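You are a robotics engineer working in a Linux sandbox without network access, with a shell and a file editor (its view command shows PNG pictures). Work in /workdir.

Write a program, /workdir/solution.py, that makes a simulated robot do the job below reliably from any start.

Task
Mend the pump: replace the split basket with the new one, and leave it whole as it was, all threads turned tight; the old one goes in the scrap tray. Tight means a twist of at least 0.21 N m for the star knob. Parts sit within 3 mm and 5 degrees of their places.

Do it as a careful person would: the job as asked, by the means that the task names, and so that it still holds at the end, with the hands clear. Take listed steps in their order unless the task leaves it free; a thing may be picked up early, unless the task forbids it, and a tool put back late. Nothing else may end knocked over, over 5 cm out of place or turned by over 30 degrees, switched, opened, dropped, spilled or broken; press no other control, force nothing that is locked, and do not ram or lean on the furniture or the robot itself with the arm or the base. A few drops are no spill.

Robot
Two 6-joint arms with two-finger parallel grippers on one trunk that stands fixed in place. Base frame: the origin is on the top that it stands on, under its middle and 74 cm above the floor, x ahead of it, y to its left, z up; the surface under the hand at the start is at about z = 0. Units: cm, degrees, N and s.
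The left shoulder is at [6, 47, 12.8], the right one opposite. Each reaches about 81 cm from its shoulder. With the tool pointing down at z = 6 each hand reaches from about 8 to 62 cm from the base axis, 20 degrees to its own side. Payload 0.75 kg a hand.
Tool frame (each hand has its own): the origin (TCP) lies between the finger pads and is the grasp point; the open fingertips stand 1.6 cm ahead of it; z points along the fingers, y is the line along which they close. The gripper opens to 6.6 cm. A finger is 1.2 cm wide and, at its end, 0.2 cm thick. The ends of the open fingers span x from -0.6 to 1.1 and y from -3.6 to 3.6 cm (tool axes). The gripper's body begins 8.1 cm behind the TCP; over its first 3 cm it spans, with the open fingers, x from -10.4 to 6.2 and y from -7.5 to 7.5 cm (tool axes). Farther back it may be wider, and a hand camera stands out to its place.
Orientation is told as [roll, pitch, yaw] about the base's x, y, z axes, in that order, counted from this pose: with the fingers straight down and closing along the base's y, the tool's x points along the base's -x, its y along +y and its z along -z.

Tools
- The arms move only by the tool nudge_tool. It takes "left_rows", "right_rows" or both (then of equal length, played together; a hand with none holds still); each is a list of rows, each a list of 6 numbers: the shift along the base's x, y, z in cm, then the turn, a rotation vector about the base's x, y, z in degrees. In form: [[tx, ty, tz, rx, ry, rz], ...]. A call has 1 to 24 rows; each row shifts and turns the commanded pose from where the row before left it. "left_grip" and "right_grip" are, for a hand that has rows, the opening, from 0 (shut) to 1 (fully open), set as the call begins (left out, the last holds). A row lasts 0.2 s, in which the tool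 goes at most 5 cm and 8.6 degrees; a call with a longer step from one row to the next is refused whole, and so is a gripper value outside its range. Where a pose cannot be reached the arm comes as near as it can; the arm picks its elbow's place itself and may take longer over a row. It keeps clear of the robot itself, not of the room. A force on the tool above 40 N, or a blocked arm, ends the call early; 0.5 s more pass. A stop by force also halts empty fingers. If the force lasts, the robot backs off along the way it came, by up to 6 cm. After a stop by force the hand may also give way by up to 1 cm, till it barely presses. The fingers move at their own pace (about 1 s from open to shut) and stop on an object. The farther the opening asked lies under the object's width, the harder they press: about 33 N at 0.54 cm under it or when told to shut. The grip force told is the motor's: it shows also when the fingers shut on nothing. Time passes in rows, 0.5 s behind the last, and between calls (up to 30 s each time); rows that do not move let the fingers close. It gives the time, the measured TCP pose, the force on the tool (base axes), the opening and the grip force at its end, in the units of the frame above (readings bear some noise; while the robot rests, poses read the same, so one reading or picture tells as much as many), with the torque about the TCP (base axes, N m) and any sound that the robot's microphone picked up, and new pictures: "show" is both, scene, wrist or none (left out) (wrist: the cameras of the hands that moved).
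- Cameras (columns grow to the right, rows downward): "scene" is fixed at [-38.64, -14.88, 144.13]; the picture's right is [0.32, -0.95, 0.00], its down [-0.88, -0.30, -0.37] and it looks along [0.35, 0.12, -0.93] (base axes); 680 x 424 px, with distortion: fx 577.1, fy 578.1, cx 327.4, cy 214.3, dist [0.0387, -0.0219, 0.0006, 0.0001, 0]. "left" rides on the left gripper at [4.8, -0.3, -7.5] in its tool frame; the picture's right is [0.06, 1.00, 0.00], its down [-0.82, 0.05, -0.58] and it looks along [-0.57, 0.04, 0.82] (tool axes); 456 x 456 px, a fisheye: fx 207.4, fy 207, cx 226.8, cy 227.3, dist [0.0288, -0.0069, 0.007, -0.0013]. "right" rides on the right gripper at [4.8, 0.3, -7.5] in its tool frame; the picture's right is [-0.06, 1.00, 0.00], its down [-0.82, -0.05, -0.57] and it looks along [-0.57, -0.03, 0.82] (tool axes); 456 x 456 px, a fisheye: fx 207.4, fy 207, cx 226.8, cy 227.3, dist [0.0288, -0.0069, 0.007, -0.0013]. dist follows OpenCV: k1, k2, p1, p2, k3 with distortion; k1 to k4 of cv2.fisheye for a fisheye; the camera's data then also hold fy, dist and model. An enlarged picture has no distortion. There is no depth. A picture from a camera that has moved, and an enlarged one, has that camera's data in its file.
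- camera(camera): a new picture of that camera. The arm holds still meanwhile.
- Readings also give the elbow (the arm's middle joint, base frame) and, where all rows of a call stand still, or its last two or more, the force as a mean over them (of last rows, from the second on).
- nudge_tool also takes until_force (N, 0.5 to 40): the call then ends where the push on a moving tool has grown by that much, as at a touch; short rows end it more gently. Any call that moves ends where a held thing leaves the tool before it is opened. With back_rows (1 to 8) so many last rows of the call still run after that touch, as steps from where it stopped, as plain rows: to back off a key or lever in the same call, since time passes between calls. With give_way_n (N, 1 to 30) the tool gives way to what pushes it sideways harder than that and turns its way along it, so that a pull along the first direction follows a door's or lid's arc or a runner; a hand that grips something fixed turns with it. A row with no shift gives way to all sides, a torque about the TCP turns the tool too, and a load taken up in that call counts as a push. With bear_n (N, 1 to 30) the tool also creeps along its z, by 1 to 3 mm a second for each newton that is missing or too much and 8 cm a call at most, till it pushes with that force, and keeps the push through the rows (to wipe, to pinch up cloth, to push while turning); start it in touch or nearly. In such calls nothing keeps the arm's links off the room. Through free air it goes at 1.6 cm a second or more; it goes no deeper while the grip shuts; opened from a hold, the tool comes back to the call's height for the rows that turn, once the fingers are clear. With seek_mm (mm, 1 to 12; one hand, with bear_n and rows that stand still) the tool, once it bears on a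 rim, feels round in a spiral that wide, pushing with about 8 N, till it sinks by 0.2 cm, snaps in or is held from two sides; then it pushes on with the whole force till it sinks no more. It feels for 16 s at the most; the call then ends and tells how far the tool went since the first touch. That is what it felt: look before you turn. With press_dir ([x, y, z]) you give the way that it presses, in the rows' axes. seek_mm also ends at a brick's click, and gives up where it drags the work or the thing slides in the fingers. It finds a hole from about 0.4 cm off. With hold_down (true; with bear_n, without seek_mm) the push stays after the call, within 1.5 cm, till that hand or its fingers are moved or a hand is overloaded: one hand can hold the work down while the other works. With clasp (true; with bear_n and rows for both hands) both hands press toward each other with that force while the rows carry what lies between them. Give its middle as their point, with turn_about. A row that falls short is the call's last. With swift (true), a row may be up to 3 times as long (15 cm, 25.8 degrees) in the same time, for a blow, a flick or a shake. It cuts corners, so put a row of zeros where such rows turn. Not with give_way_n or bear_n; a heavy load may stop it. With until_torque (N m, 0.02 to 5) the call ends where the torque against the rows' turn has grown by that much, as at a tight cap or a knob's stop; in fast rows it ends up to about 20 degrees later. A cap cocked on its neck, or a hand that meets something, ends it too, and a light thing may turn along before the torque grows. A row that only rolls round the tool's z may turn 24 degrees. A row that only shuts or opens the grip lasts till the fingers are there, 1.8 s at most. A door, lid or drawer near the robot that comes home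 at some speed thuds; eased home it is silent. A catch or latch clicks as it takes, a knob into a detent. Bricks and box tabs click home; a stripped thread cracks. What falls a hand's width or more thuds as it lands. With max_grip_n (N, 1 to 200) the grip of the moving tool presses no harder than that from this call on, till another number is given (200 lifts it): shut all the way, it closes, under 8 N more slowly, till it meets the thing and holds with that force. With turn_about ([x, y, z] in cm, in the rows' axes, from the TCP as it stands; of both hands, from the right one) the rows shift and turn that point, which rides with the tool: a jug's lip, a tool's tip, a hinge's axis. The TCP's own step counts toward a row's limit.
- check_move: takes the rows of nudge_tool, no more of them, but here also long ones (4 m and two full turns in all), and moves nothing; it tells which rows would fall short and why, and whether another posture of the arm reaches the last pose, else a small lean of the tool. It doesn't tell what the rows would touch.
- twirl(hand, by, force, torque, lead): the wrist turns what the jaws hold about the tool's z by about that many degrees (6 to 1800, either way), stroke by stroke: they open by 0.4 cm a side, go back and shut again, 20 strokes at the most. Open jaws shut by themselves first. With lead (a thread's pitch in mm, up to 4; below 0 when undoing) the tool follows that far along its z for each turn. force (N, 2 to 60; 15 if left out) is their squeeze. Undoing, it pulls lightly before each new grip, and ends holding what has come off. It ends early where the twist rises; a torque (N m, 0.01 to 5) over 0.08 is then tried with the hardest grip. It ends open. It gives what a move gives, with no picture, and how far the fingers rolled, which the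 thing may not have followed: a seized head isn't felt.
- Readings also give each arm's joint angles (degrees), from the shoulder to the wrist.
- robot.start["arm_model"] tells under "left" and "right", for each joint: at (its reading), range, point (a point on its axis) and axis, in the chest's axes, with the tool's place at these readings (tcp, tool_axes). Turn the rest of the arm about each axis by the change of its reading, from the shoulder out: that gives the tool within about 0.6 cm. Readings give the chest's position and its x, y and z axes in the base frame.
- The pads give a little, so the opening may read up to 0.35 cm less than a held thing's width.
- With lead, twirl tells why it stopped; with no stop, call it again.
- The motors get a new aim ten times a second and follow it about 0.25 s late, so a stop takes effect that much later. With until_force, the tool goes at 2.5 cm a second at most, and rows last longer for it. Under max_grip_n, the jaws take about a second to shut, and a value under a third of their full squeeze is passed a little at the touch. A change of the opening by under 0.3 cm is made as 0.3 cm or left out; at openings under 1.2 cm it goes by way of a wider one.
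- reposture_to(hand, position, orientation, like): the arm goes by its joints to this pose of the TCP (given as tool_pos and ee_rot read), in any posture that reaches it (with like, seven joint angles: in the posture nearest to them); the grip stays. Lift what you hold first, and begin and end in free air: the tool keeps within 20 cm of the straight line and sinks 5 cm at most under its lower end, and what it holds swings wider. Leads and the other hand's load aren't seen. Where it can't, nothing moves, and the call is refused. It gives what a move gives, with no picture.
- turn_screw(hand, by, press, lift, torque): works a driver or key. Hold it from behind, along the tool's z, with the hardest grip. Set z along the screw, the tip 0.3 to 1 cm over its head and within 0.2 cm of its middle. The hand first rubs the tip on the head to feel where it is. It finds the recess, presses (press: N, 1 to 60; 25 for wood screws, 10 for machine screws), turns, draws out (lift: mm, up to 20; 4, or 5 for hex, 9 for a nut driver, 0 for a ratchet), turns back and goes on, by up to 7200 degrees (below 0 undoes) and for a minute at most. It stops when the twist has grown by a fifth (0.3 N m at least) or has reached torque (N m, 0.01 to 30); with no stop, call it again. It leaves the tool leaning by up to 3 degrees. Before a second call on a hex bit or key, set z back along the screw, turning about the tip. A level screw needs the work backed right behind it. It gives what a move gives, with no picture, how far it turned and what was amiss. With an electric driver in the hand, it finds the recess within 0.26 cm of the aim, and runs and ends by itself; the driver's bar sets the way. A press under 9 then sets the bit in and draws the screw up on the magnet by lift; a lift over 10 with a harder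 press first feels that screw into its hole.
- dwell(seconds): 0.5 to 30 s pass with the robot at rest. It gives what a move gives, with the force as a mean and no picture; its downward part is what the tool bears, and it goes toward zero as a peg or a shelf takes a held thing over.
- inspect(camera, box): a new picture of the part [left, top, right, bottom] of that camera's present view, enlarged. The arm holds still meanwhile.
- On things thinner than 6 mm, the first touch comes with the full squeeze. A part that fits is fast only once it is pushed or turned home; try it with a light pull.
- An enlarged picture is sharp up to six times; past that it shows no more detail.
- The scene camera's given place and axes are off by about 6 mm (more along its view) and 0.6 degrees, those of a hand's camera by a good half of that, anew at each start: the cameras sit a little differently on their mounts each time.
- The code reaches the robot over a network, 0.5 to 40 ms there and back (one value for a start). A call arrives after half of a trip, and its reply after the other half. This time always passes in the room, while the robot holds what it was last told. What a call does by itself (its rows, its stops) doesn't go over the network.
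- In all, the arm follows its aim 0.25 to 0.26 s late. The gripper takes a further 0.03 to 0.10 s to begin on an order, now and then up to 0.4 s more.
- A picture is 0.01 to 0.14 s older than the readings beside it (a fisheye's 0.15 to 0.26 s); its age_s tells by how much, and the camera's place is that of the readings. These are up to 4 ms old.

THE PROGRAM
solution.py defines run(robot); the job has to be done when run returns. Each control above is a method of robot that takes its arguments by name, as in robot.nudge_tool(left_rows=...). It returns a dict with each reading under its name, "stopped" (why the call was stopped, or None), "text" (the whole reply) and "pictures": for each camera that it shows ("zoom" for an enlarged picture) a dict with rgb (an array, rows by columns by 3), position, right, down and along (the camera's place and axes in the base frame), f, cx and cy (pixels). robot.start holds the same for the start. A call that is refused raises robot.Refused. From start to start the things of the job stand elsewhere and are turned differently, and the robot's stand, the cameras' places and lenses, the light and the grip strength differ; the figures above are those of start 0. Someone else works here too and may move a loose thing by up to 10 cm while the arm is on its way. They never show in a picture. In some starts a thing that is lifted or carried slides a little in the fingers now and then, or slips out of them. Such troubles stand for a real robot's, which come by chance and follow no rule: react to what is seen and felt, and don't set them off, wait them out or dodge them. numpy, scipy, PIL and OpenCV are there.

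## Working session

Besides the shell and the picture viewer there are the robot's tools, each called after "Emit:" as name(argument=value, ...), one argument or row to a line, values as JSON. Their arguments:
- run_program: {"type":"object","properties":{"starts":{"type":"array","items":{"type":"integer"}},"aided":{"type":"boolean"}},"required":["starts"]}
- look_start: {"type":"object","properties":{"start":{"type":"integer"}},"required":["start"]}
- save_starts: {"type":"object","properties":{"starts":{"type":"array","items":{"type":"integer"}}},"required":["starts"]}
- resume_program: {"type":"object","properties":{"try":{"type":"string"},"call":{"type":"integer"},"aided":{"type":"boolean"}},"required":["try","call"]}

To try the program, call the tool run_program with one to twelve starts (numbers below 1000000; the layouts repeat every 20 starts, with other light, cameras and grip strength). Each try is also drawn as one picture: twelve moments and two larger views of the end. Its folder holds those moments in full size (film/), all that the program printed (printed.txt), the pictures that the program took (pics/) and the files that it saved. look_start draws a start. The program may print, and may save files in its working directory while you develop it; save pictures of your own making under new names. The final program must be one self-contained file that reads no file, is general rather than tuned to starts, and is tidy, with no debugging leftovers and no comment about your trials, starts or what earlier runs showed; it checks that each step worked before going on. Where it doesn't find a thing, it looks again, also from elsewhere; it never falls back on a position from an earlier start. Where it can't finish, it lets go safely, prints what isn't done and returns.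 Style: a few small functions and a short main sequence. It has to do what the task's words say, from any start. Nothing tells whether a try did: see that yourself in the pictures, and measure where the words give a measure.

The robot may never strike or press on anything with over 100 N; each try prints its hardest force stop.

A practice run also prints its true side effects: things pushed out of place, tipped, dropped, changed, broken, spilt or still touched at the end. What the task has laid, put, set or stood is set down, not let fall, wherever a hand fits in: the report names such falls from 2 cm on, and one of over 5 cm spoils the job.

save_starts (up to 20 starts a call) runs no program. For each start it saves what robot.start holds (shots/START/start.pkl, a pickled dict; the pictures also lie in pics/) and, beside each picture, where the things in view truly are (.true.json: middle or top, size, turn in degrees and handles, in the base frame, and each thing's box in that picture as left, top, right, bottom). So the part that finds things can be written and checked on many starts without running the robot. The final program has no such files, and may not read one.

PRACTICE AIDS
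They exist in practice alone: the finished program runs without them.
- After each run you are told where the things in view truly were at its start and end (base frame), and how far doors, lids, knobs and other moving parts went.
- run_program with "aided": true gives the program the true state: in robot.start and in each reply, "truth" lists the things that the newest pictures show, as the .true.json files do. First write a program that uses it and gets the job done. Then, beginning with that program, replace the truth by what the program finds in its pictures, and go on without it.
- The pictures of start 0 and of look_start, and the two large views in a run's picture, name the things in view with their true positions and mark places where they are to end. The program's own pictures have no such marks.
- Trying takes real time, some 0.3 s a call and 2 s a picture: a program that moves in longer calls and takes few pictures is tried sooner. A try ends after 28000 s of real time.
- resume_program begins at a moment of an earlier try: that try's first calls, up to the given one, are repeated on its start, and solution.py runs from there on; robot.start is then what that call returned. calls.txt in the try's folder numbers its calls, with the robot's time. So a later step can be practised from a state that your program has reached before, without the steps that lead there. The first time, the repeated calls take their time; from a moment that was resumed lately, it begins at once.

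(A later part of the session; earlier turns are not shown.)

```bash
cd /workdir && cat src/c_vision.py src/d_hand.py
```

```text
# ---------------------------------------------------------------- pictures

CELL = 0.4
GRID = np.stack(np.meshgrid(np.arange(-20, 66, CELL), np.arange(-58, 58, CELL), indexing="ij"), -1)


class View:
    def __init__(self, picture):
        self.rgb = cv2.GaussianBlur(picture["rgb"].astype(np.float32) / 255, (0, 0), 0.7)
        self.f, self.c = np.array([picture["f"], picture["fy"]]), np.array([picture["cx"], picture["cy"]])
        self.k = [*picture["dist"][::-1], 1]

    def project(self, points):
        """Fisheye pixels of points given in the camera's axes."""
        x, y, z = np.moveaxis(points, -1, 0)
        r = np.hypot(x, y) + 1e-9
        t = np.arctan2(r, z)
        g = np.minimum(t, 1.5) * np.polyval(self.k, np.minimum(t, 1.5) ** 2) / r
        return np.stack([x * g, y * g], -1) * self.f + self.c

    def inside(self, uv):
        framed = ((uv > 2) & (uv < np.array(self.rgb.shape[1::-1]) - 3)).all(-1)
        return framed & (norm(uv - self.c, axis=-1) < 1.08 * self.f[0])

    def sample(self, uv):
        uv = uv.astype(np.float32)
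        return cv2.remap(self.rgb, uv[..., 0], uv[..., 1], cv2.INTER_LINEAR, borderMode=cv2.BORDER_REPLICATE)


def cast(things, rays):
    """Distance and shade of what rays from the camera meet first; things are (solids, pose)."""
    far, shade = np.full(len(rays), 1e6), np.full(len(rays), TABLE)
    for solids, T in things:
        eye, local = inv(T)[:3, 3], rays @ T[:3, :3]
        for solid in solids:
            t = solid.hit(eye, local)
            shade[t < far] = solid.shade
            far = np.minimum(far, t)
    return far, shade


def edges(view, solids, T, others, spacing):
    """Visible outline points of a thing: their places on it, pixels, normals and contrasts."""
    rows = []
    for solid in solids:
        if solid.sharp and solid.shade != HIDDEN:
            X, along = solid.outline(inv(T)[:3, 3], spacing)
            rows.append(np.c_[X, along, X - solid.points.mean(0), np.full(len(X), solid.shade)])
    rows = np.concatenate(rows)
    rows = rows[view.inside(view.project(apply(T, rows[:, :3])))]
    X, along, out, own = np.split(rows, [3, 6, 9], axis=1)
    P = apply(T, X)
    pixel = np.cross(P, along @ T[:3, :3].T)
    outward = np.sign((pixel * (out @ T[:3, :3].T)).sum(1))
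    pixel *= (outward * norm(P, axis=1) / (norm(pixel, axis=1) + 1e-12) / view.f[0])[:, None]
    far, shade = cast([(solids, T), *others], np.concatenate([P + pixel * k for k in (-0.05, -2, 0.3, 2.5)]))
    far, shade = far.reshape(4, -1), shade.reshape(4, -1)
    weights, uv = CONTRAST[shade[2], shade[0]], view.project(P)
    normal = view.project(P + pixel) - uv
    ok = ((shade[0] == own[:, 0]) & (shade[0] == shade[1]) & (shade[2] == shade[3])
          & (far[0] > 0.93) & (far[2] > 0.99) & weights.any(1))
    return X[ok], uv[ok], normal[ok] / norm(normal[ok], axis=1)[:, None], weights[ok]


def search(view, uv, normal, weights, reach):
    """Where along each normal the expected contrast lies, and how strong it is."""
    s = np.arange(-reach - 1, reach + 1.01, 0.5)
    value = (view.sample(uv[:, None] + normal[:, None] * s[:, None]) * weights[:, None]).sum(2)
    rise = value[:, 2:] - value[:, :-2]
    before, here, after, s = rise[:, :-2], rise[:, 1:-1], rise[:, 2:], s[2:-2]
    score = np.sqrt(np.maximum(here, 0)) * np.exp(-0.5 * (s / reach) ** 2) * (here >= before) * (here > after)
    best = np.arange(len(uv)), score.argmax(1)
    a, b, c, found = before[best], here[best], after[best], score[best] > 0
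    return s[best[1]] + 0.25 * (a - c) / np.minimum(a - 2 * b + c, -1e-9) * found, b * found


def fit(view, solids, guess, spread, others, reaches, spacing, start=None):
    """Pose of a thing in the camera's axes by its outlines, its covariance, and the share that matched."""
    prior = inv(spread if np.ndim(spread) == 2 else np.diag(np.square(spread, dtype=float)))
    T = guess if start is None else start
    for reach in reaches:
        X, uv, normal, weights = edges(view, solids, T, others, spacing)
        if len(X) < 25:
            return guess, inv(prior), 0.0
        shift, strength = search(view, uv, normal, weights, reach)
        target, clear = uv + normal * shift[:, None], np.clip((strength - 0.008) / 0.03, 0, 1)

        def miss(e):
            return ((view.project(apply(T @ twist(e), X)) - target) * normal).sum(1)

        J = slopes(miss, 6)
        for k in range(1, 7):
            r = miss(np.zeros(6))
            w = 0.25 * clear / (1 + (r / max(0.7, reach * 0.6 ** k)) ** 2) ** 2
            cov = inv(J.T @ (J * w[:, None]) + prior)
            T = T @ twist(-cov @ (J.T @ (w * r) + prior @ gap(guess, T)))
    INFO.update(uv=view.project(apply(T, X)), good=(clear > 0.3) & (abs(r) < 1))  # dev
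    return T, cov, np.mean((clear > 0.3) & (abs(r) < 1))


def from_above(hand, view, height):
    """The picture laid out on GRID at a height, and which cells it shows."""
    P = apply(inv(hand.camera()), np.dstack([GRID, np.full(GRID.shape[:2], height)]))
    uv = view.project(P)
    seen = view.inside(uv)
    seen[seen] = cast(hand.blinds(), P[seen])[0] > 1
    return view.sample(uv), seen


def spots(hand, view, shade, height, radii, count):
    """Places where a disc or ring of that shade stands out most from what is round it."""
    rgb, seen = from_above(hand, view, height)
    value, seen = rgb @ COLOURS.get(shade, np.ones(3) / 3) * seen, seen.astype(float)
    n = int(1.7 * radii[1] / CELL) + 1
    r = np.hypot(*np.mgrid[-n:n + 1, -n:n + 1]) * CELL

    def mean(inner, outer):
        kernel = ((r >= inner) & (r <= outer)).astype(float)
        return cv2.filter2D(value, -1, kernel) / np.maximum(cv2.filter2D(seen, -1, kernel), 0.3 * kernel.sum())

    around = mean(1.25 * radii[1], 1.7 * radii[1])
    if radii[0]:
        around = np.maximum(around, mean(0.4 * radii[0], 0.85 * radii[0]))
    score = (mean(*radii) - around) * seen
    places = []
    while len(places) < count and score.max() > 0.02:
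        places.append(GRID[np.unravel_index(score.argmax(), score.shape)])
        score[norm(GRID - places[-1], axis=2) < 2 * radii[1]] = 0
    return places


def bare_table(hand, view):
    """For each cell of GRID, how far the plain surface round it reaches."""
    rgb, seen = from_above(hand, view, 0)
    light = np.log(cv2.GaussianBlur(rgb.mean(2), (0, 0), 1) + 0.05)
    plain = seen & (np.hypot(*np.gradient(light)) < 0.03)
    return cv2.distanceTransform(np.pad(plain, 1).astype(np.uint8), cv2.DIST_L2, 5)[1:-1, 1:-1] * CELL


# ---------------------------------------------------------------- arms

JOINTS = [0, 1, 3, 4, 5, 6]
PLAY = np.array([0.25, 0.55, 0.35, 0.07, 0.05, 0.27])   # how far each joint trails its aim
SMALL = np.array([0.03, 0.04, 0.05, 0.08, 0.06, 0.15])  # joint moves not worth making
OPEN, WRIST, REACH = 6.6, (0, 0, -20), 58.5
TRAVEL = 24.5  # height of the tool at which any load clears the pump
TOUCH = 10     # upward force that is more than the joints' friction


class Hand:
    """An arm with its camera.

    error is what a Kalman filter has learnt from pictures: six joint offsets, six numbers for the
    camera's seat, and the pump's x, y and yaw.
    """

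    def __init__(self, robot, side):
        self.robot, self.side, self.outward = robot, side, 1 if side == "left" else -1
        model, chest = robot.start["arm_model"][side], np.array(robot.start["chest position"])
        self.q0, self.points = np.array(model["at"])[JOINTS], np.array(model["point"])[JOINTS] + chest
        self.axes = np.array([axis / norm(axis) for axis in np.array(model["axis"])[JOINTS]])
        self.T0 = pose(model["tcp"] + chest, turn(turn_of(np.array(model["tool_axes"]).T)))
        self.shoulder = np.array([6, 47 * self.outward, 12.8])
        self.error = np.zeros(15)
        self.cov = np.diag(np.square([0.1, 1, 1, 3, 3, 4, 0.3, 0.3, 0.4, 0.35, 0.35, 0.35, 10, 10, 30]))
        self.slack, self.aim = np.zeros(6), DOWN
        self.load = self.grip = None
        self.read(robot.start)
        camera = robot.start["pictures"][side]
        axes = np.array([camera["right"], camera["down"], camera["along"]]).T
        self.seat = inv(self.told) @ pose(camera["position"], turn(turn_of(axes)))

    def forward(self, q):
        """The tool's pose at these joint angles, and its Jacobian."""
        T, axes, points = np.eye(4), [], []
        for point, axis, R in zip(self.points, self.axes, turn(self.axes * (q - self.q0)[:, None])):
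            points.append(apply(T, point))
            axes.append(T[:3, :3] @ axis)
            T = T @ pose(point - R @ point, R)
        T = T @ self.T0
        return T, np.c_[np.radians(np.cross(axes, T[:3, 3] - points)), axes].T

    def inverse(self, T, q):
        for _ in range(40):
            now, J = self.forward(q)
            e = step(now, T)
            if abs(e).max() < 1e-3:
                break
            dq = np.linalg.solve(J.T @ J + 1e-5 * np.eye(6), J.T @ e)
            q = q + dq * min(1, 15 / abs(dq).max())
        return wrap(q)

    def read(self, reply):
        side = self.side
        axes = Rotation.from_euler("xyz", reply[side + "_ee_rot"], degrees=True).as_matrix() @ DOWN
        self.told = pose(reply[side + "_tool_pos"], axes)
        self.q = self.inverse(self.told, np.array(reply[side + "_joint angles"])[JOINTS])
        self.width, self.moment = reply[side + "_width"], reply[side + "_moment"][2]
        self.push = reply[side + "_contact_force"][2]

    def tool(self, change=0.0):
        return self.forward(self.q + (self.error + change)[:6])[0]

    def mount(self, change=0.0):
        return self.seat @ twist((self.error + change)[6:12])

    def camera(self, change=0.0):
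        return self.tool(change) @ self.mount(change)

    def pump(self, change=0.0):
        x, y, yaw = (self.error + change)[12:]
        return level(x, y, 0, yaw)

    def blinds(self, but=None):
        """What hides part of the camera's view, in its axes."""
        held = [] if self.load in (None, but) else [(hidden(self.load.solids), inv(self.mount()) @ self.grip)]
        return [(hidden(fingers(self.width)), inv(self.mount())), *held]

    def stretch(self, T):
        return norm(apply(T, WRIST) - self.shoulder)

    def within_reach(self, T):
        inward = self.shoulder[:2] - T[:2, 3]
        while self.stretch(T) > REACH and norm(self.shoulder[:2] - T[:2, 3]) > 10:
            T = level(*0.3 * inward / norm(inward)) @ T
        return T

    def aloft(self, T):
        return self.within_reach(raised(T, max(0, TRAVEL - T[2, 3])))

    def bearing(self, T):
        x, y, _ = T[:3, 3] - self.shoulder
        return np.degrees(np.arctan2(y, x))

    def wrist(self, T):
        """How far the last joint is from its middle at that pose, anticlockwise as seen from above."""
        return wrap(yaw_of(T) - self.bearing(T @ pose(WRIST)))

    def joints(self, T):
        return self.inverse(T, self.q + self.error[:6]) - self.error[:6]

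    def rows(self, start, goal, stride):
        """Rows along a straight line that turn the tool the way its joints can."""
        a, b = self.forward(start)[0][:3, 3], self.forward(goal)[0][:3, 3]
        rows = np.full((1, 6), np.inf)
        n = int(norm(b - a) / stride)
        while norm(rows[:, 3:], axis=1).max() > 2.3 * stride:
            n += 1 + n // 4
            way = [pose(a + (b - a) * t, self.forward(start + (goal - start) * t)[0][:3, :3])
                   for t in np.linspace(0, 1, n + 1)]
            rows = np.array([step(A, B) for A, B in zip(way, way[1:])])
        return rows

    def can_pass(self, poses):
        joints = [self.q, *map(self.joints, poses)]
        rows = np.concatenate([self.rows(a, b, 25) for a, b in zip(joints, joints[1:])])
        return "every row is in reach" in self.robot.check_move(**{self.side + "_rows": rows.tolist()})

    def nudge(self, rows, opening=None, **options):
        options[self.side + "_rows"] = np.array(rows, float).tolist()
        if opening is not None:
            options[self.side + "_grip"] = float(np.clip(opening / OPEN, 0, 1))
        reply = self.robot.nudge_tool(**options)
        self.read(reply)
        for row in rows:
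            self.aim = turn(row[3:]) @ self.aim
        if reply["stopped"]:
            self.aim, self.slack = self.told[:3, :3], np.zeros(6)
        if self.load and self.width < 0.4 * self.load.width:
            part, self.load = self.load, None
            raise Failed(f"the {part.name} slipped out of the fingers")
        return reply

    def roll(self, by, stride=23, **options):
        """Turn the last joint alone, anticlockwise as seen from above."""
        n = int(abs(by) / stride) + 1
        return self.nudge([np.r_[0, 0, 0, -self.aim[:, 2] * by / n]] * n, **options)

    def move(self, T, **options):
        """Go straight to T, first taking up the play of the joints that turn round."""
        start, goal = self.q, self.joints(T)
        way = np.where(abs(goal - start) > SMALL, np.sign(goal - start), self.slack)
        extra = 0.9 * (way - self.slack) * PLAY
        rows = self.rows(start + extra, goal + extra, 3)
        rows[0] += step(self.forward(start)[0], self.forward(start + extra)[0])
        for k in range(0, len(rows), 24):
            stopped = self.nudge(rows[k:k + 24], **options)["stopped"]
            if stopped:
                raise Failed(f"the {self.side} hand was stopped: {stopped}")
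        rest = np.clip(self.slack + (goal + extra - self.q) / PLAY, -1, 1)
        self.slack = np.where(abs(self.q - start) > 1.5 * PLAY, way, rest)

    def travel(self, T, **options):
        """Go to T, by way of the travelling height unless T is straight above or below."""
        e = step(self.tool(), T)
        for P in (self.aloft(self.tool()), self.aloft(T), T) if norm(e[:2]) > 2 or norm(e[3:]) > 35 else (T,):
            if norm(step(self.tool(), P)) > 0.5 or P is T:
                self.move(P, **options)

    def settle(self, T, within=0.1):
        """Close in on T by the readings."""
        for tries in range(9):
            e = step(self.tool(), T)
            if norm(e[:2]) < within and abs(e[2]) < 0.1 + 1.5 * within and norm(e[3:]) < 8 * within:
                break
            if tries > 1 and e[2] < -0.5 and self.push > TOUCH or tries > 3 and norm(e[:3]) > 1:
                raise Failed(f"the {self.side} hand is held up")
            self.move(T)

    def shift(self, up):
        """Move up by that much, and tell how far the hand really went."""
        before = self.tool()
        self.move(raised(before, up))
        return self.tool()[2, 3] - before[2, 3]

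    def sink(self, T):
        """Lower the load to T or till something bears it, and tell how far above T it is then."""
        above = [np.inf, np.inf, np.inf, self.tool()[2, 3] - T[2, 3]]
        while 0 < above[-1] < above[-4] - 0.15 and self.push < TOUCH:
            self.move(raised(T, max(above[-1] - 0.4, -0.2)))
            above.append(self.tool()[2, 3] - T[2, 3])
        if above[-1] > 0:
            self.shift(0.2)
        return above[-1]

    def picture(self):
        return View(self.nudge([STILL], show="wrist")["pictures"][self.side])

    def sight(self, view, solids, seen_as, others, reaches, spacing, least, start=None):
        """Correct error by a thing whose pose in the camera's axes is seen_as(change of error)."""
        guess = seen_as(0.0)
        J = slopes(lambda e: gap(guess, seen_as(e)), len(self.error))
        spread = J @ self.cov @ J.T + 1e-6 * np.eye(6)
        T, cov, share = fit(view, solids, guess, spread, others, reaches, spacing, start)
        if share < least:
            return False
        gain = self.cov @ J.T @ inv(spread)
        self.error = self.error + gain @ gap(guess, T)
        self.cov = self.cov - gain @ (spread - cov) @ gain.T
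        return True
```

```bash
cd /workdir && cat src/e_bench.py
```

```text
# ---------------------------------------------------------------- what is where

LOOKOUTS = [(20, 24, 33, 0), (6, 24, 30, 0), (24, 12, 28, 0), (28, 26, 33, -110), (16, 26, 33, 70), (4, 26, 33, -170)]
MATCH = 0.6                                # share of a thing's outline that has to be found
NEAR, WIDE = (8, 5, 3, 2), (20, 20, 14, 10, 6, 3, 2)  # pixels within which it is sought, round by round


@dataclass(eq=False)
class Part:
    name: str
    solids: list
    mark: tuple               # shade, height and radii of the patch that it is spotted by
    period: int               # it may be gripped and fitted turned by any multiple of this
    hold: float = 0           # height above its foot at which it is gripped
    width: float = 0          # its width there
    entry: tuple = ()         # heights above its seat at which it is lined up
    seat: np.ndarray = None   # its pose on the pump
    fitted: bool = False
    place: np.ndarray = None  # where it last stood on the table, or the room kept for it there


class Bench:
    def __init__(self, robot):
        self.hands = [Hand(robot, side) for side in ("left", "right")]
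        self.knobs = [Part(f"{side} star knob", KNOB, (RED, 3.5, (0, 1.6)), 60, 3.8, 2.8, (4.7, 1.6), level(0, y, 13.3), True)
                      for side, y in (("left", STUD_Y), ("right", -STUD_Y))]
        self.lid = Part("lid", LID, (BLUE, 1.5, (0, 5.8)), 360, 5.35, 1.3, (4.7, 2.35), level(0, 0, 11.8), True)
        self.old, self.new = [Part(name, basket(shade), (shade, 5, (3.7, 4.5)), 15, 7.2, 1.6, (10.5, 6.8, 1.5), level(0, 0, 6.7), fitted)
                              for name, shade, fitted in (("split basket", TAN, True), ("new basket", WHITE, False))]
        self.tray = Part("scrap tray", TRAY, (GREEN, 1.5, (0, 7)), 360)
        self.parts = [*self.knobs, self.lid, self.old, self.new, self.tray]

    def pump(self, but=None):
        outside = [part for part in (self.lid, *self.knobs) if part.fitted and part is not but]
        return PUMP + [solid for part in outside for solid in shifted(part.solids, part.seat)]

    def room(self, hand, points, but):
        """How far the points are from the nearest known thing."""
        loose = [(part.solids, part.place) for part in self.parts if part.place is not None and part is not but]
        things = [(self.pump(but), hand.pump()), (ROBOT, np.eye(4)), *loose]
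        return np.min([solid.distance(apply(inv(T), points)) for solids, T in things for solid in solids], axis=0)

    def use(self, hand):
        """Get the other hand out of this one's way."""
        for other in self.hands:
            if other is not hand:
                rest(other)
        return hand

    def nearest(self, part):
        """The hands, the one nearer to the part first."""
        return sorted(self.hands, key=lambda hand: norm(where(hand, part)[:2, 3] - hand.shoulder[:2]))


def where(hand, part):
    return hand.pump() @ part.seat if part.fitted else part.place


def station(hand, x, y, z, yaw):
    """A tool pose on the hand's own side."""
    return level(x, y * hand.outward, z, yaw * hand.outward) @ pose(axes=DOWN)


def rest(hand):
    T = station(hand, 24, 38, 32, 0)
    if norm(step(hand.tool(), T)[:3]) > 3:
        hand.travel(T)


def views(hand):
    """Pictures from one lookout after another."""
    for lookout in LOOKOUTS:
        hand.travel(station(hand, *lookout), opening=None if hand.load else OPEN)
        yield hand.picture()


def measure(bench, hand, view, part, guess, spread, reaches=(12, *NEAR)):
    """A part's pose near a guess, and the share of its outline that was found."""
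    eye, others = inv(hand.camera()), hand.blinds(but=part)
    if part not in (bench.old, bench.new):  # these show inside the pot, which the model takes as solid
        others.append((bench.pump(but=part), eye @ hand.pump()))
    T, _, share = fit(view, part.solids, eye @ guess, spread, others, reaches, 0.1 if part in bench.knobs else 0.2)
    return inv(eye) @ T, share


def see_pump(bench, hand, view, reaches, start=None):
    hand.cov += np.diag(np.square([0.1] * 6 + [0] * 6 + [0.05, 0.05, 0.2]))
    return hand.sight(view, bench.pump(), lambda e: inv(hand.camera(e)) @ hand.pump(e), hand.blinds(), reaches, 0.3, MATCH, start)


def see_load(bench, hand, view):
    """Correct the grip by how the load sits in the fingers."""
    J = slopes(lambda e: gap(hand.grip, twist(e) @ hand.grip), 6)
    spread = J @ np.diag(np.square([0.3, 0.1, 0.3, 1, 4, 1.5])) @ J.T
    T, share = measure(bench, hand, view, hand.load, hand.tool() @ hand.grip, spread)
    if share > MATCH:
        hand.grip = inv(hand.tool()) @ T
    return share > MATCH


def look_at_pump(bench, hand):
    view = hand.picture()
    if not (see_pump(bench, hand, view, NEAR) or see_pump(bench, hand, view, WIDE)):
        raise Failed("the pump is not where it was")
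    return view


def find_pump(bench, hand):
    """Roughly, by a pair of red spots as far apart as its knobs."""
    for view in views(hand):
        eye, found = inv(hand.camera()), []
        for a, b in permutations(spots(hand, view, RED, 16.8, (0, 1.6), 4), 2):
            if abs(norm(a - b) - 2 * STUD_Y) < 6:
                place = (*(a + b) / 2, np.degrees(np.arctan2(b[0] - a[0], a[1] - b[1])))
                T, _, share = fit(view, bench.pump(), eye @ level(*place[:2], 0, place[2]), (2, 2, 2, 5, 5, 5), hand.blinds(), WIDE, 0.5)
                found.append((share, place, T))
        share, place, T = max(found, key=lambda f: f[0], default=(0, None, None))
        if share > MATCH + 0.1:
            hand.error[12:] = place
            if see_pump(bench, hand, view, NEAR, T):
                return
    raise Failed(f"the {hand.side} hand cannot find the pump")


def calibrate(bench, hand):
    """Learn the hand's errors from the pump, seen from several sides, and from its own fingers."""
    find_pump(bench, hand)
    over = hand.within_reach(hand.pump() @ station(hand, 0, STUD_Y, TRAVEL, 0))
    hand.travel(hand.tool() @ twist(0.4 * gap(hand.tool(), over)))
    see_pump(bench, hand, hand.picture(), WIDE)
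    pictures = []
    for yaw in (0, 50, -70, 25, -35, -110):
        hand.travel(hand.within_reach(hand.pump() @ station(hand, 0, STUD_Y, TRAVEL, yaw)))
        view = hand.picture()
        if see_pump(bench, hand, view, WIDE):
            pictures.append(view.rgb)
        if len(pictures) >= 3:
            view.rgb = np.max(pictures, axis=0)  # only the fingers are dark in all of them
            if hand.sight(view, fingers(hand.width), lambda e: inv(hand.mount(e)), [], WIDE[2:], 0.1, 0.75):
                return
    raise Failed(f"the {hand.side} hand cannot be calibrated")


def find(bench, hands, part):
    """Look for a part on the table, from one place after another."""
    last = 0 if part.place is None else yaw_of(part.place)
    yaws = [last + yaw for yaw in range(-90, 90, 30) if wrap(yaw, part.period) == yaw]
    for hand in hands:
        for view in views(bench.use(hand)):
            found = [measure(bench, hand, view, part, level(x, y, 0, yaw), (1, 1, 0.4, 1.5, 1.5, 15))
                     for x, y in spots(hand, view, *part.mark, 3) for yaw in yaws]
            T, share = max(found, key=lambda f: f[1], default=(None, 0))
            if share > MATCH + 0.1:
                part.place, part.fitted = level(*T[:3, 3], yaw_of(T)), False
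                return
    raise Failed(f"the {part.name} is not to be found")


def free_place(bench, hand, part):
    """A pose on the bare table, clear of all else, at which the hand can leave a part."""
    radius = max(norm(solid.points[:, :2], axis=1).max() for solid in part.solids)
    cells = GRID.reshape(-1, 2)
    off = norm(cells - station(hand, 16, 21, 0, 0)[:2, 3], axis=1)
    cells, near, bare = cells[off < 24], off < 24, 0
    room = bench.room(hand, np.c_[cells, np.ones(len(cells))], part) - radius
    for seen, view in enumerate(views(hand)):
        bare = np.maximum(bare, bare_table(hand, view).ravel()[near] - radius)
        spare = np.minimum(bare, room - 2)
        score = np.where(spare > 1, np.minimum(spare, 7) - 0.15 * off[near], -np.inf)
        while (seen or spare.max() > 4) and np.isfinite(score.max()):
            cell = cells[score.argmax()]
            with suppress(Failed):
                return handy(bench, hand, part, level(*cell), grip_for(hand, part), 30, margin=3)
            score[norm(cells - cell, axis=1) < 4] = -np.inf
    raise Failed(f"there is no room for the {part.name}")
```

```bash
cd /workdir && cat src/f_job.py; cat src/z_dev.py; cat build.py
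```

```text
# ---------------------------------------------------------------- handling

PITCH, THREAD = 0.1, 0.6  # a knob's rise for each turn, and from its seat to the start of the thread
TIGHT = 0.3               # twist given to a knob beyond what it takes to spin it


def grip_for(hand, part):
    """The part's pose in the tool's axes; the tool leans as far as it must to reach over the seat."""
    for lean in range(0, 40, 5):
        tool = pose((0, 0, part.hold), turn([0, -lean, 0]) @ DOWN)
        over = level(*(hand.pump() @ part.seat)[:2, 3], TRAVEL - part.hold)
        if part.period > 15 or hand.stretch(spun(over, hand.bearing(over)) @ tool) < REACH - 0.5:
            break
    return inv(tool)


def handy(bench, hand, part, T, grip, period, wrist=0, margin=0.5):
    """The part's pose T, turned by the multiple of period that suits the hand holding it there."""
    options = []
    for yaw in range(0, 360, period):
        tool = spun(T, yaw) @ inv(grip)
        points = apply(tool, GRIPPER)
        room = 3 if T[2, 3] > 5 else bench.room(hand, points, part).min()
        pulled = norm(hand.aloft(tool)[:2, 3] - tool[:2, 3])
        if room >= margin and abs(hand.wrist(tool)) < 145:
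            options.append((20 * max(0, 3 - room) + 20 * pulled + abs(hand.wrist(tool) - wrist) / 10, yaw))
    for _, yaw in sorted(options)[:10]:
        tool = spun(T, yaw) @ inv(grip)
        if hand.can_pass([hand.aloft(hand.tool()), hand.aloft(tool), tool]):
            return spun(T, yaw)
    raise Failed(f"the {hand.side} hand cannot get at the {part.name}'s place")


def approach(bench, hand, part, grip):
    """Bring the open hand over a part, going after it if it has been moved; gives its pose."""
    for _ in range(5):
        unscrewing = part.fitted and part in bench.knobs
        guess = handy(bench, hand, part, where(hand, part), grip, part.period, -90 * unscrewing)
        hand.travel(raised(guess @ inv(grip), 4 if part.fitted else 6), opening=part.width + 2.2)
        view = look_at_pump(bench, hand) if part.fitted else hand.picture()
        guess = spun(where(hand, part), yaw_of(guess) - yaw_of(where(hand, part)))
        T, share = measure(bench, hand, view, part, guess, (0.5, 0.5, 0.3, 1, 1, 0.1 if part.period == 15 else 10))
        if share < (0.4 if part.fitted else MATCH):
            find(bench, [hand], part)
        elif part.fitted:
            return spun(guess, gap(guess, T)[5])
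        else:
            part.place = level(*T[:3, 3], yaw_of(T))
            if norm(gap(guess, T)[:2]) < 1 and abs(gap(guess, T)[5]) < 20:
                return part.place
    raise Failed(f"the {part.name} does not stay in sight")


def close_on(hand, part):
    hand.nudge([STILL], opening=0)
    if abs(hand.width - part.width) > 0.6:
        raise Failed(f"the fingers did not close on the {part.name}")


def take(bench, hand, part):
    grip = grip_for(hand, part)
    T = approach(bench, hand, part, grip) @ inv(grip)
    hand.settle(raised(T, 2.2), 0.2)
    hand.settle(T)
    close_on(hand, part)
    if part.fitted and part in bench.knobs:
        unscrew(hand, part, T)
    hand.load, hand.grip = part, grip
    hand.shift(8 if part.period == 15 and part.fitted else 3)
    part.place, part.fitted = T @ grip, False
    hand.move(hand.aloft(hand.tool()))
    see_load(bench, hand, hand.picture())


def let_go(hand):
    part, hand.load = hand.load, None
    part.place = hand.tool() @ hand.grip
    hand.nudge([STILL], opening=part.width + 2.2)


def stand(bench, hand, T):
    """Set the load down at T on the table or in the tray."""
    part = hand.load
    hand.travel(raised(T @ inv(hand.grip), 5))
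    see_load(bench, hand, hand.picture())
    hand.settle(raised(T @ inv(hand.grip), 1.2), 0.3)
    if hand.sink(raised(T @ inv(hand.grip), -0.3)) > 1.1:
        raise Failed(f"something is in the way of the {part.name}")
    let_go(hand)
    hand.shift(5)
    T, share = measure(bench, hand, hand.picture(), part, part.place, (0.5, 0.5, 0.3, 2, 2, 5))
    if share < MATCH:
        raise Failed(f"the {part.name} does not stand where it was put")
    part.place = level(*T[:3, 3], yaw_of(T))


def scrap(bench, hand):
    """Stand the load in the middle of the tray."""
    part, tray = hand.load, bench.tray
    for _ in range(4):
        T = handy(bench, hand, part, level(*tray.place[:2, 3], 0.4), hand.grip, 15)
        hand.travel(raised(T @ inv(hand.grip), 5))
        place, share = measure(bench, hand, hand.picture(), tray, tray.place, (1, 1, 0.3, 1, 1, 5), (16, 12, *NEAR))
        if share > MATCH and norm(gap(tray.place, place)[:2]) < 2:
            return stand(bench, hand, T)
        find(bench, [hand], tray)
    raise Failed("the scrap tray does not stay in sight")


def lower_into_seat(bench, hand):
    """Line the load up with its seat by the camera and lower it; a knob is felt onto its stud."""
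    part, knob = hand.load, hand.load in bench.knobs
    seat = handy(bench, hand, part, hand.pump() @ part.seat, hand.grip, part.period, 100 * knob)
    part.seat = inv(hand.pump()) @ seat

    def tool(height):
        return hand.pump() @ raised(part.seat, height) @ inv(hand.grip)

    hand.travel(tool(part.entry[0]))
    for height in (*part.entry[1:], part.entry[-1]):
        if not see_load(bench, hand, look_at_pump(bench, hand)):
            raise Failed(f"the {part.name} cannot be made out in the fingers")
        hand.settle(tool(height))
    above = hand.sink(tool(THREAD * knob))
    if knob and above > 0.3:
        hand.nudge([STILL], bear_n=8, seek_mm=4)
        above = step(tool(THREAD), hand.tool())[2]
    if above > (0.3 if knob else 0.45) or norm(step(tool(0), hand.tool())[:2]) > 0.6:
        raise Failed(f"the {part.name} does not go into its seat")


def check_seat(bench, hand, part):
    view = look_at_pump(bench, hand)
    T, share = measure(bench, hand, view, part, where(hand, part), (0.3, 0.3, 0.5, 3, 3, 5))
    if share < MATCH or norm(gap(where(hand, part), T)[:3]) > 0.3 or tilt_of(T) > 5:
        raise Failed(f"the {part.name} does not sit right")


def install(bench, hand):
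    part = hand.load
    lower_into_seat(bench, hand)
    let_go(hand)
    part.fitted, part.place = True, None
    if part in bench.knobs:
        screw_on(hand, part)
    hand.shift(5)
    check_seat(bench, hand, part)


# ---------------------------------------------------------------- threads

def regrip(hand, knob, T):
    """Open, turn the hand back to T or as near to it as the knob's lobes allow, and grip again."""
    back = hand.wrist(T) - hand.wrist(hand.tool())
    odd = wrap(back, knob.period)
    hand.nudge([STILL], opening=knob.width + 1.8)
    hand.roll(back - odd)
    hand.settle(spun(T, odd), 0.15)
    close_on(hand, knob)


def unscrew(hand, knob, T):
    """Undo a gripped knob by half turns, till it follows a light pull."""
    for stroke in range(1, 20):
        hand.roll(180)
        if hand.shift(0.5) > 0.28:
            return
        hand.shift(-0.5)
        regrip(hand, knob, raised(T, stroke * PITCH / 2))
    raise Failed(f"the {knob.name} does not come off")


def wind_up(hand, idle):
    """Turn on in small steps; True when the twist has come to TIGHT."""
    for _ in range(10):
        hand.roll(-4)
        if hand.moment > idle + TIGHT:
            return True
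    return False


def screw_on(hand, knob):
    """Turn a knob that rests on its stud by half turns till it is tight, pressing at first."""
    T, idle = where(hand, knob) @ pose((0, 0, knob.hold), DOWN), [0.1]
    for stroke in range(20):
        regrip(hand, knob, raised(T, max(0, THREAD - stroke * PITCH / 2)))
        if stroke < 3:
            hand.shift(-0.3)
        if not hand.roll(-180, 23 if stroke < 9 else 8, until_torque=0.15)["stopped"]:
            idle.append(hand.moment)
        elif wind_up(hand, np.median(idle)):
            knob.seat = spun(knob.seat, yaw_of(hand.tool()) - yaw_of(T))
            hand.nudge([STILL], opening=knob.width + 2.2)
            return
    raise Failed(f"the {knob.name} does not get tight")


# ---------------------------------------------------------------- the job

def transfer(bench, hand, part, put):
    """Take a part and put it somewhere, beginning again where something goes wrong."""
    bench.use(hand)
    for _ in range(6):
        try:
            if not hand.load:
                take(bench, hand, part)
            return put(bench, hand)
        except Failed as trouble:
            print(f"Trouble: {trouble}.")
            if not hand.load:
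                hand.nudge([STILL], opening=part.width + 2.2)
            with suppress(Failed):
                hand.move(hand.aloft(hand.tool()))
    raise Failed(f"the {part.name} could not be moved")


def keep_room(bench, part):
    """Pick a part's place on the table, and tell which hand is to take it there."""
    for hand in bench.nearest(part):
        with suppress(Failed):
            part.place = free_place(bench, bench.use(hand), part)
            return hand
    raise Failed(f"there is no room for the {part.name}")


def park(bench, part):
    hand, place = keep_room(bench, part), part.place
    transfer(bench, hand, part, lambda bench, hand: stand(bench, hand, place))


def survey(bench):
    for hand in bench.hands:
        calibrate(bench, bench.use(hand))
    find(bench, bench.hands[::-1], bench.tray)
    find(bench, bench.hands, bench.new)
    keep_room(bench, bench.lid)


def steps(bench):
    yield "find the things", lambda: survey(bench)
    for part in (*bench.knobs, bench.lid):
        yield f"take off the {part.name}", lambda part=part: park(bench, part)
    yield "scrap the split basket", lambda: transfer(bench, bench.nearest(bench.tray)[0], bench.old, scrap)
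    for part in (bench.new, bench.lid, *bench.knobs):
        yield f"fit the {part.name}", lambda part=part: transfer(bench, bench.nearest(part)[0], part, install)


def run(robot):
    bench = Bench(robot)
    todo = list(steps(bench))
    try:
        while todo:
            todo[0][1]()
            todo.pop(0)
        print("The pump is mended.")
    except (Failed, robot.Refused) as trouble:
        print(f"Stopped: {trouble}. Not done: {', '.join(name for name, _ in todo)}.")
    for hand in bench.hands:
        with suppress(Failed, robot.Refused):
            if hand.load:
                stand(bench, hand, free_place(bench, hand, hand.load))
            rest(hand)


# ================================================================ DEV TAIL
import pickle, traceback, time, os
np.set_printoptions(precision=2, suppress=True, linewidth=200)
INFO = {}; CALLS = []; PICS = []; TEXT = []; D = dict(depth=0, base=0, t=0, truth=None, bench=None, seen={})
def say(*a):
    TEXT.append('%4d %5.1f ' % (D['base'] + len(CALLS), D['t']) + '  ' * D['depth'] + ' '.join(map(str, a)))
class Spy:
    def __init__(s, robot): s._r = robot; s.start = robot.start; s.Refused = robot.Refused; D['truth'] = robot.start.get('truth')
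    def __getattr__(s, n):
        f = getattr(s._r, n)
        def g(**kw):
            r = f(**kw); CALLS.append((n, kw, {k: v for k, v in r.items() if k != 'pictures'}))
            D['truth'] = r.get('truth') or D['truth']; D['t'] = r.get('time_s', D['t'])
            if r.get('stopped'): say('!! stopped', r['stopped'])
            if n == 'check_move' and 'every row is in reach' not in r: say('check:', r['text'][:170])
            odd = [l for l in r['text'].split('\n') if any(w in l.lower() for w in ('sound', 'heard', 'short', 'thud', 'click', 'crack'))]
            if odd and n != 'check_move': say('!!', ' | '.join(odd)[:200])
            return r
        return g
_vi = View.__init__
def _view_init(self, picture):
    _vi(self, picture); self.log = dict(pic=picture, fits=[], call=D['base'] + len(CALLS), truth=D['truth'], n=len(PICS)); PICS.append(self.log)
View.__init__ = _view_init
_pic = Hand.picture
def _picture(self):
    v = _pic(self); v.log.update(state=snapshot(D['bench']), side=self.side); return v
Hand.picture = _picture
_fit = fit
def fit(view, solids, guess, spread, others, reaches, spacing, start=None):
    INFO.clear(); T, cov, share = _fit(view, solids, guess, spread, others, reaches, spacing, start)
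    view.log['fits'].append(dict(INFO, share=share, T=T, guess=guess, n=len(solids))); INFO['share'] = share; INFO['pic'] = view.log['n']
    return T, cov, share
def snapshot(b):
    return dict(hands=[{k: (v.name if k == 'load' and v else v.copy() if hasattr(v, 'copy') else v) for k, v in vars(h).items() if k != 'robot'} for h in b.hands],
                parts=[{k: getattr(p, k) for k in ('seat', 'fitted', 'place')} for p in b.parts])
def revive(state, robot):
    init = Hand.__init__; Hand.__init__ = lambda *a: None; b = Bench(robot); Hand.__init__ = init
    for p, d in zip(b.parts, state['parts']): vars(p).update(d)
    for h, d in zip(b.hands, state['hands']):
        vars(h).update(d); h.robot = robot; h.load = next((p for p in b.parts if p.name == d['load']), None)
    return b
def short(x):
    if isinstance(x, Hand): return x.side
    if isinstance(x, Part): return x.name
    if isinstance(x, np.ndarray) and x.shape == (4, 4): return '(%.2f %.2f %.2f y%.0f t%.1f)' % (*x[:3, 3], yaw_of(x), min(tilt_of(x), 180 - tilt_of(x)))
    if isinstance(x, (float, np.floating)): return '%.2f' % x
    if isinstance(x, tuple): return ' '.join(short(y) for y in x)
    return str(x) if isinstance(x, (int, bool, np.bool_)) else ''
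def true_state():
    out = []
    for t in D['truth'] or []:
        if t['name'] in ('star knob', 'strainer lid', 'new basket', 'split basket', 'scrap tray', 'pool pump'):
            out.append((t['name'], t['centre'], t['foot_top_z'][0], t['yaw'], t['tilt']))
    new = [o for o in out if repr(o) not in D['seen']]; D['seen'] = {repr(o) for o in out} | {k for k in D['seen'] if not any(o[0] in k for o in out)}
    if new: say('   TRUE', '; '.join('%s %s foot %s yaw %s tilt %s' % o for o in new))
def traced(name, owner=None, nest=True):
    f = getattr(owner, name) if owner else globals()[name]
    def g(*a, **k):
        head = name + ' ' + ' '.join(filter(None, map(short, a)))
        if nest: say(head); D['depth'] += 1
        try: r = f(*a, **k)
        except Exception as e:
            say('FAILED', name, e); raise
        finally: D['depth'] -= nest
        hand = next((x for x in a if isinstance(x, Hand)), None)
        if not nest and not (name == 'measure' and r[1] < 0.5 and len(a) == 6 and a[5][5] == 15 if name == 'measure' and np.ndim(a[5]) == 1 else False): say(name if name != 'measure' else head.split(' (')[0], '->', short(r), EXTRA.get(name, lambda *a: '')(hand, a, r))
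        if name in ('let_go', 'take', 'stand', 'install', 'find', 'close_on', 'see_load', 'sink', 'approach'): true_state()
        return r
    setattr(owner, name, g) if owner else globals().__setitem__(name, g)
EXTRA = dict(see_pump=lambda h, a, r: 'q%.2f pic%d tool %s' % (INFO['share'], INFO['pic'], short(inv(h.pump()) @ h.tool())),
             measure=lambda h, a, r: 'pic%d d %s' % (INFO['pic'], gap(a[4], r[0])),
             see_load=lambda h, a, r: 'off %s' % gap(np.eye(4), h.grip @ inv(grip_for(h, h.load))),
             close_on=lambda h, a, r: 'w %.2f %s' % (h.width, short(inv(h.pump()) @ h.tool())),
             roll=lambda h, a, r: 'by %.0f q6 %.0f M %.2f' % (a[1], h.q[5], h.moment),
             sink=lambda h, a, r: 'e %s F %s' % (step(a[1], h.tool()), CALLS[-1][2][h.side + '_contact_force']),
             settle=lambda h, a, r: 'e %s' % step(a[1], h.tool()),
             sight=lambda h, a, r: 'q%.2f err %s' % (INFO['share'], h.error))
for n in ('calibrate', 'find_pump', 'find', 'free_place', 'take', 'approach', 'stand', 'scrap', 'install', 'lower_into_seat', 'check_seat', 'unscrew', 'screw_on', 'transfer'): traced(n)
for n in ('let_go', 'measure', 'see_pump', 'see_load', 'handy', 'close_on'): traced(n, nest=False)
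for n in ('sink', 'roll', 'settle', 'shift'): traced(n, Hand, nest=False)
RESUME = None  #RESUME
STOP = None  #STOP
_steps, _run, _Bench = steps, run, Bench
def steps(bench):
    D['bench'] = bench
    for k, (name, action) in enumerate(_steps(bench)):
        def act(k=k, name=name, action=action):
            pickle.dump((D['base'] + len(CALLS), snapshot(bench)), open(f'ck{k}.pkl', 'wb')); say('=== STEP', k, name); action()
            if k == 0: say('fingers', ['%.2f' % f['share'] for p in PICS for f in p['fits'] if f['n'] == 5]); say('errors', *[h.error for h in bench.hands])
        if (not RESUME or k >= RESUME[1]) and (STOP is None or k <= STOP): yield name, act
def run(robot):
    global Bench
    robot = Spy(robot); t0 = time.process_time()
    if RESUME:
        D['base'], state = pickle.load(open(f'/workdir/runs/{RESUME[0]}/ck{RESUME[1]}.pkl', 'rb')); b = revive(state, robot); Bench = lambda r: b
    try: _run(robot)
    except Exception: traceback.print_exc(); TEXT.append(traceback.format_exc())
    finally:
        print('t %.0f cpu %.0f calls %d pics %d' % (D['t'], time.process_time() - t0, len(CALLS), len(PICS)))
        open('log.txt', 'w').write('\n'.join(TEXT) + '\n'); pickle.dump(CALLS, open('calls.pkl', 'wb')); pickle.dump(PICS, open('pics.pkl', 'wb'))
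import sys,glob,re
args=dict(a.split('=') if '=' in a else (a,1) for a in sys.argv[1:])
s=''.join(open(f).read() for f in sorted(glob.glob('/workdir/src/[a-y]_*.py')))
if 'final' in args:
    s=''.join(l for l in s.splitlines(True) if not l.rstrip().endswith('# dev'))
else:
    z=open('/workdir/src/z_dev.py').read()
    if 'resume' in args:
        r,k=args['resume'].split(':'); z=z.replace('RESUME = None',f'RESUME = ({r!r},{k})')
        import pickle; print('call',pickle.load(open(f'/workdir/runs/{r}/ck{k}.pkl','rb'))[0])
    if 'stop' in args: z=z.replace('STOP = None','STOP = '+args['stop'])
    s+=z
    if 'extra' in args: s+=open(args['extra']).read()
open(args.get('out','/workdir/solution.py'),'w').write(s); compile(s,'solution.py','exec'); print(len(s.splitlines()),'lines')
```

```bash
cd /workdir && cat dev/sub.py dev/v.py dev/c.py dev/moved.py; ls runs; ls runs/025_start15; cat runs/025_start15/printed.txt
```

```text
def sub(p,*pairs):
    p='/workdir/src/'+p; s=open(p).read()
    for a,b in pairs:
        assert s.count(a)==1,(p,a,s.count(a)); s=s.replace(a,b)
    open(p,'w').write(s)
def func(p,name,text,method=False):
    import re
    p='/workdir/src/'+p; s=open(p).read(); ind='    ' if method else ''
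    a=s.index('\n'+ind+'def '+name+'(')+1
    m=re.search(r'\n\n    def |\n\n\n' if method else r'\n\n\n',s[a:]); b=a+m.start() if m else len(s)-1
    s=s[:a]+text.strip('\n')+s[b:] if text else s[:a-(1 if method else 2)]+s[b+1:]
    open(p,'w').write(s)
import sys, pickle, glob, subprocess
from PIL import Image
subprocess.run([sys.executable,'/workdir/build.py','out=/workdir/dev/cur.py'],capture_output=True)
exec(open('/workdir/dev/cur.py').read())
def pics(run): return pickle.load(open(f'/workdir/runs/{run}/pics.pkl','rb'))
def calls(run): return pickle.load(open(f'/workdir/runs/{run}/calls.pkl','rb'))
def sheet(ims,cols,out='/workdir/pics/m.png',labels=None):
    ims=[np.ascontiguousarray(i) for i in ims]
    h=max(i.shape[0] for i in ims); w=max(i.shape[1] for i in ims); W=np.zeros((h*((len(ims)+cols-1)//cols),w*cols,3),np.uint8)
    for k,i in enumerate(ims):
        if labels: cv2.putText(i,str(labels[k]),(3,14),0,0.5,(255,255,0),1)
        W[k//cols*h:k//cols*h+i.shape[0],k%cols*w:k%cols*w+i.shape[1]]=i
    Image.fromarray(W).save(out)
def draw(p,fits=None,scale=1,box=None):
    im=cv2.resize(p['pic']['rgb'],None,fx=scale,fy=scale,interpolation=cv2.INTER_CUBIC)
    for f in (p['fits'] if fits is None else fits):
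        for u,g in zip(f.get('uv',[]),f.get('good',[])):
            cv2.circle(im,tuple(np.round(((u+.5)*scale-.5)*16).astype(int)),12,(0,255,0) if g else (255,0,255),-1,cv2.LINE_AA,4)
    if box: im=im[int(box[1]*scale):int(box[3]*scale),int(box[0]*scale):int(box[2]*scale)]
    return im
def state(p):
    b=revive(p['state'],None); D['bench']=b; h=b.hands[p['side']=='right']; return b,h,View(p['pic'])
if __name__=='__main__' and sys.argv[0].endswith('v.py'):
    # v.py cols scale box|- run:n,n,n ...
    cols,scale=int(sys.argv[1]),float(sys.argv[2]); bx=None if sys.argv[3]=='-' else [int(x) for x in sys.argv[3].split(',')]
    ims=[];lab=[]
    for a in sys.argv[4:]:
        r,ns=a.split(':'); P=pics(r)
        for n in ns.split(','):
            raw=n.endswith('r'); p=P[int(n.rstrip('r'))]; F=p['fits'] if len(p['fits'])<4 else [max(p['fits'],key=lambda f:f['share'])]
            ims.append(draw(p,[] if raw else F,scale,bx)); lab.append(f"{r[-7:]}:{n} "+' '.join('%.2f'%f['share'] for f in F))
    sheet(ims,cols,labels=lab)
import sys,pickle,numpy as np
np.set_printoptions(precision=2,suppress=True,linewidth=220)
run,side,a,b=sys.argv[1],sys.argv[2],int(sys.argv[3]),int(sys.argv[4])
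C=pickle.load(open(f'/workdir/runs/{run}/calls.pkl','rb'))
base=int(open(f'/workdir/runs/{run}/log.txt').read().split()[0])
for i in range(a,b+1):
    n,kw,r=C[i-1-base]
    if n=='check_move': continue
    rows=np.array(kw.get(side+'_rows',[[0]*6]))
    print(i,'%.1f'%r['time_s'],len(rows),rows.sum(0),{k:(round(v,2) if isinstance(v,float) else v) for k,v in kw.items() if 'rows' not in k} or '','P',r[side+'_tool_pos'],'R',r[side+'_ee_rot'],'F',r[side+'_contact_force'],'M',r[side+'_moment'],'w',r[side+'_width'],'STOP' if r['stopped'] else '')
    if len(sys.argv)>5:
        for t in r.get('truth',[]):
            if sys.argv[5] in t['name']: print('      ',t['name'],t['centre'],t['foot_top_z'],t['yaw'],t['tilt'])
import pickle,glob,sys,numpy as np
for run in sorted(glob.glob('/workdir/runs/'+sys.argv[1]+'*')):
    try: C=pickle.load(open(f'{run}/calls.pkl','rb'))
    except Exception: continue
    last={}; out=[]
    for i,(n,kw,r) in enumerate(C):
        if not r.get('truth') or 'left_tool_pos' not in r: continue
        for t in r['truth']:
            if 'centre' not in t: continue
            c=np.array(t['centre']); name=t['name']
            if name=='star knob':
                pump=[u for u in r['truth'] if u['name']=='pool pump']
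                py=pump[0]['centre'][1] if pump else last.get('pool pump',[0,0])[1]
                name+=' L' if c[1]>py else ' R'
            if name in last:
                d=np.linalg.norm(c-last[name])
                held=any(np.linalg.norm(np.array(r[s+'_tool_pos'])-c)<7 and r[s+'_grasp_force']>5 for s in('left','right'))
                if d>0.8 and not held: out.append(f"   {i+1} t{r['time_s']:.0f} {name} {last[name]} -> {c} tilt {t['tilt']} yaw {t['yaw']}")
            last[name]=c
    if out: print(run.split('/')[-1],len(C)); print('\n'.join(out[:6]))
002_start1
003_start12
003_start14
003_start8
004_start12
004_start8
005_start8
006_start11
007_start11
008_start10
009_start14
010_start13
010_start14
010_start16
010_start4
011_start18
011_start3
012_start1
013_start1
014_start1
015_start1
016_start1
017_start1
018_start1
019_start0
019_start12
019_start13
019_start15
019_start16
019_start19
019_start2
019_start4
019_start5
019_start6
019_start7
019_start9
020_start0
020_start16
020_start5
020_start9
021_start1
021_start5
021_start9
022_start1
022_start12
022_start5
023_start0
023_start10
023_start11
023_start2
023_start3
023_start4
023_start5
023_start6
023_start7
023_start8
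024_start7
025_start12
025_start13
025_start14
025_start15
025_start16
025_start17
025_start18
025_start2
025_start5
025_start7
025_start8
025_start9
calls.pkl
calls.txt
ck0.pkl
ck1.pkl
ck2.pkl
ck3.pkl
ck4.pkl
ck5.pkl
ck6.pkl
ck7.pkl
ck8.pkl
film
film.png
log.txt
pics
pics.pkl
printed.txt
solution.py
Trouble: the fingers did not close on the right star knob.
Trouble: the right star knob does not stay in sight.
Trouble: the right star knob does not stay in sight.
Trouble: the right star knob does not stay in sight.
Trouble: the right star knob does not stay in sight.
Trouble: the right star knob does not stay in sight.
Stopped: the right star knob could not be moved. Not done: fit the right star knob.
t 908 cpu 46 calls 762 pics 105
```

```bash
cd /workdir && for s in runs/025_start*; do echo $s; grep -h "measure.*knob" $s/log.txt | awk '{for(i=1;i<=NF;i++) if($i ~ /^pic/) printf "%s ", $(i-1)}'; echo; grep -h "see_pump" $s/log.txt | grep -o "q[0-9.]*" | sort | head -8 | tr '\n' ' '; echo; done
```

```text
runs/025_start12
0.69 0.86 0.79 0.75 0.87 0.82 0.72 0.79 0.89 0.79 0.81 0.75 0.89 0.78 0.82 0.73 0.69 0.79 
q0.81 q0.84 q0.86 q0.86 q0.86 q0.86 q0.86 q0.87 
runs/025_start13
0.88 0.78 0.71 0.74 0.80 0.74 0.84 0.72 0.87 0.78 0.74 0.70 0.87 0.79 0.82 0.70 0.58 0.73 0.61 0.91 
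q0.82 q0.83 q0.86 q0.86 q0.87 q0.88 q0.88 q0.88 
runs/025_start14
0.88 0.81 0.82 0.90 0.85 0.66 0.83 0.80 0.89 0.87 0.74 0.86 0.92 0.92 0.81 0.70 0.70 0.91 
q0.77 q0.81 q0.84 q0.85 q0.90 q0.90 q0.90 q0.90 
runs/025_start15
0.93 0.81 0.83 0.87 0.86 0.60 0.85 0.88 0.95 0.86 0.68 0.69 0.86 0.88 0.00 0.89 0.72 0.37 0.60 0.76 0.40 0.58 0.81 0.36 0.69 0.83 0.34 0.59 0.76 0.39 0.55 0.80 0.37 0.60 0.79 0.35 0.64 0.77 0.36 0.75 0.74 0.42 0.71 0.83 0.39 0.63 0.81 0.37 0.64 0.83 0.43 0.63 0.86 0.35 0.72 0.85 0.42 0.60 0.81 0.38 0.70 0.87 0.34 0.58 0.87 0.37 0.63 0.85 0.36 0.61 0.80 0.42 0.65 0.89 0.38 0.68 0.89 0.43 0.64 0.86 0.38 0.63 0.86 0.37 0.66 0.83 0.39 0.76 0.79 
q0.79 q0.87 q0.87 q0.89 q0.90 q0.90 q0.90 q0.91 
runs/025_start16
0.84 0.85 0.86 0.73 0.86 0.72 0.80 0.79 0.90 0.79 0.77 0.85 0.92 0.86 0.69 0.67 0.60 0.66 0.64 0.65 0.78 0.69 0.70 0.72 0.87 
q0.59 q0.59 q0.59 q0.59 q0.59 q0.60 q0.60 q0.60 
runs/025_start17
0.86 0.81 0.86 0.79 0.88 0.66 0.89 0.93 0.85 0.84 0.77 0.79 0.82 0.91 0.81 0.76 0.71 0.96 
q0.78 q0.83 q0.85 q0.86 q0.87 q0.90 q0.90 q0.90 
runs/025_start18
0.81 0.70 0.71 0.74 0.86 0.80 0.83 0.78 0.78 0.79 0.63 0.66 0.88 0.84 0.76 0.79 0.78 0.90 
q0.78 q0.85 q0.85 q0.85 q0.86 q0.87 q0.87 q0.88 
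runs/025_start2
0.87 0.85 0.83 0.92 0.86 0.64 0.81 0.83 0.88 0.82 0.80 0.74 0.76 0.88 0.67 0.55 0.51 0.56 0.54 0.50 0.54 0.78 0.79 
q0.80 q0.80 q0.80 q0.81 q0.81 q0.81 q0.82 q0.82 
runs/025_start5
0.90 0.81 0.80 0.80 0.92 0.69 0.75 0.76 0.94 0.75 0.84 0.80 0.93 0.92 0.72 0.72 0.73 0.89 
q0.78 q0.79 q0.79 q0.82 q0.86 q0.88 q0.88 q0.90 
runs/025_start7
0.90 0.78 0.78 0.72 0.87 0.59 0.74 0.90 0.93 0.81 0.74 0.71 0.73 0.91 0.79 0.47 0.57 0.59 0.64 0.54 0.56 0.60 0.69 0.86 
q0.81 q0.84 q0.86 q0.88 q0.89 q0.89 q0.89 q0.89 
runs/025_start8
0.88 0.76 0.79 0.80 0.90 0.78 0.80 0.77 0.79 0.67 0.72 0.73 0.89 0.79 0.54 0.68 0.68 0.92 
q0.80 q0.81 q0.83 q0.84 q0.85 q0.86 q0.87 q0.87 
runs/025_start9
0.75 0.87 0.78 0.74 0.91 0.25 0.28 0.29 0.86 0.75 0.73 0.77 0.67 0.81 0.73 0.66 0.69 0.81 0.82 0.78 0.78 0.64 0.82 
q0.83 q0.84 q0.85 q0.86 q0.86 q0.86 q0.88 q0.90 
```

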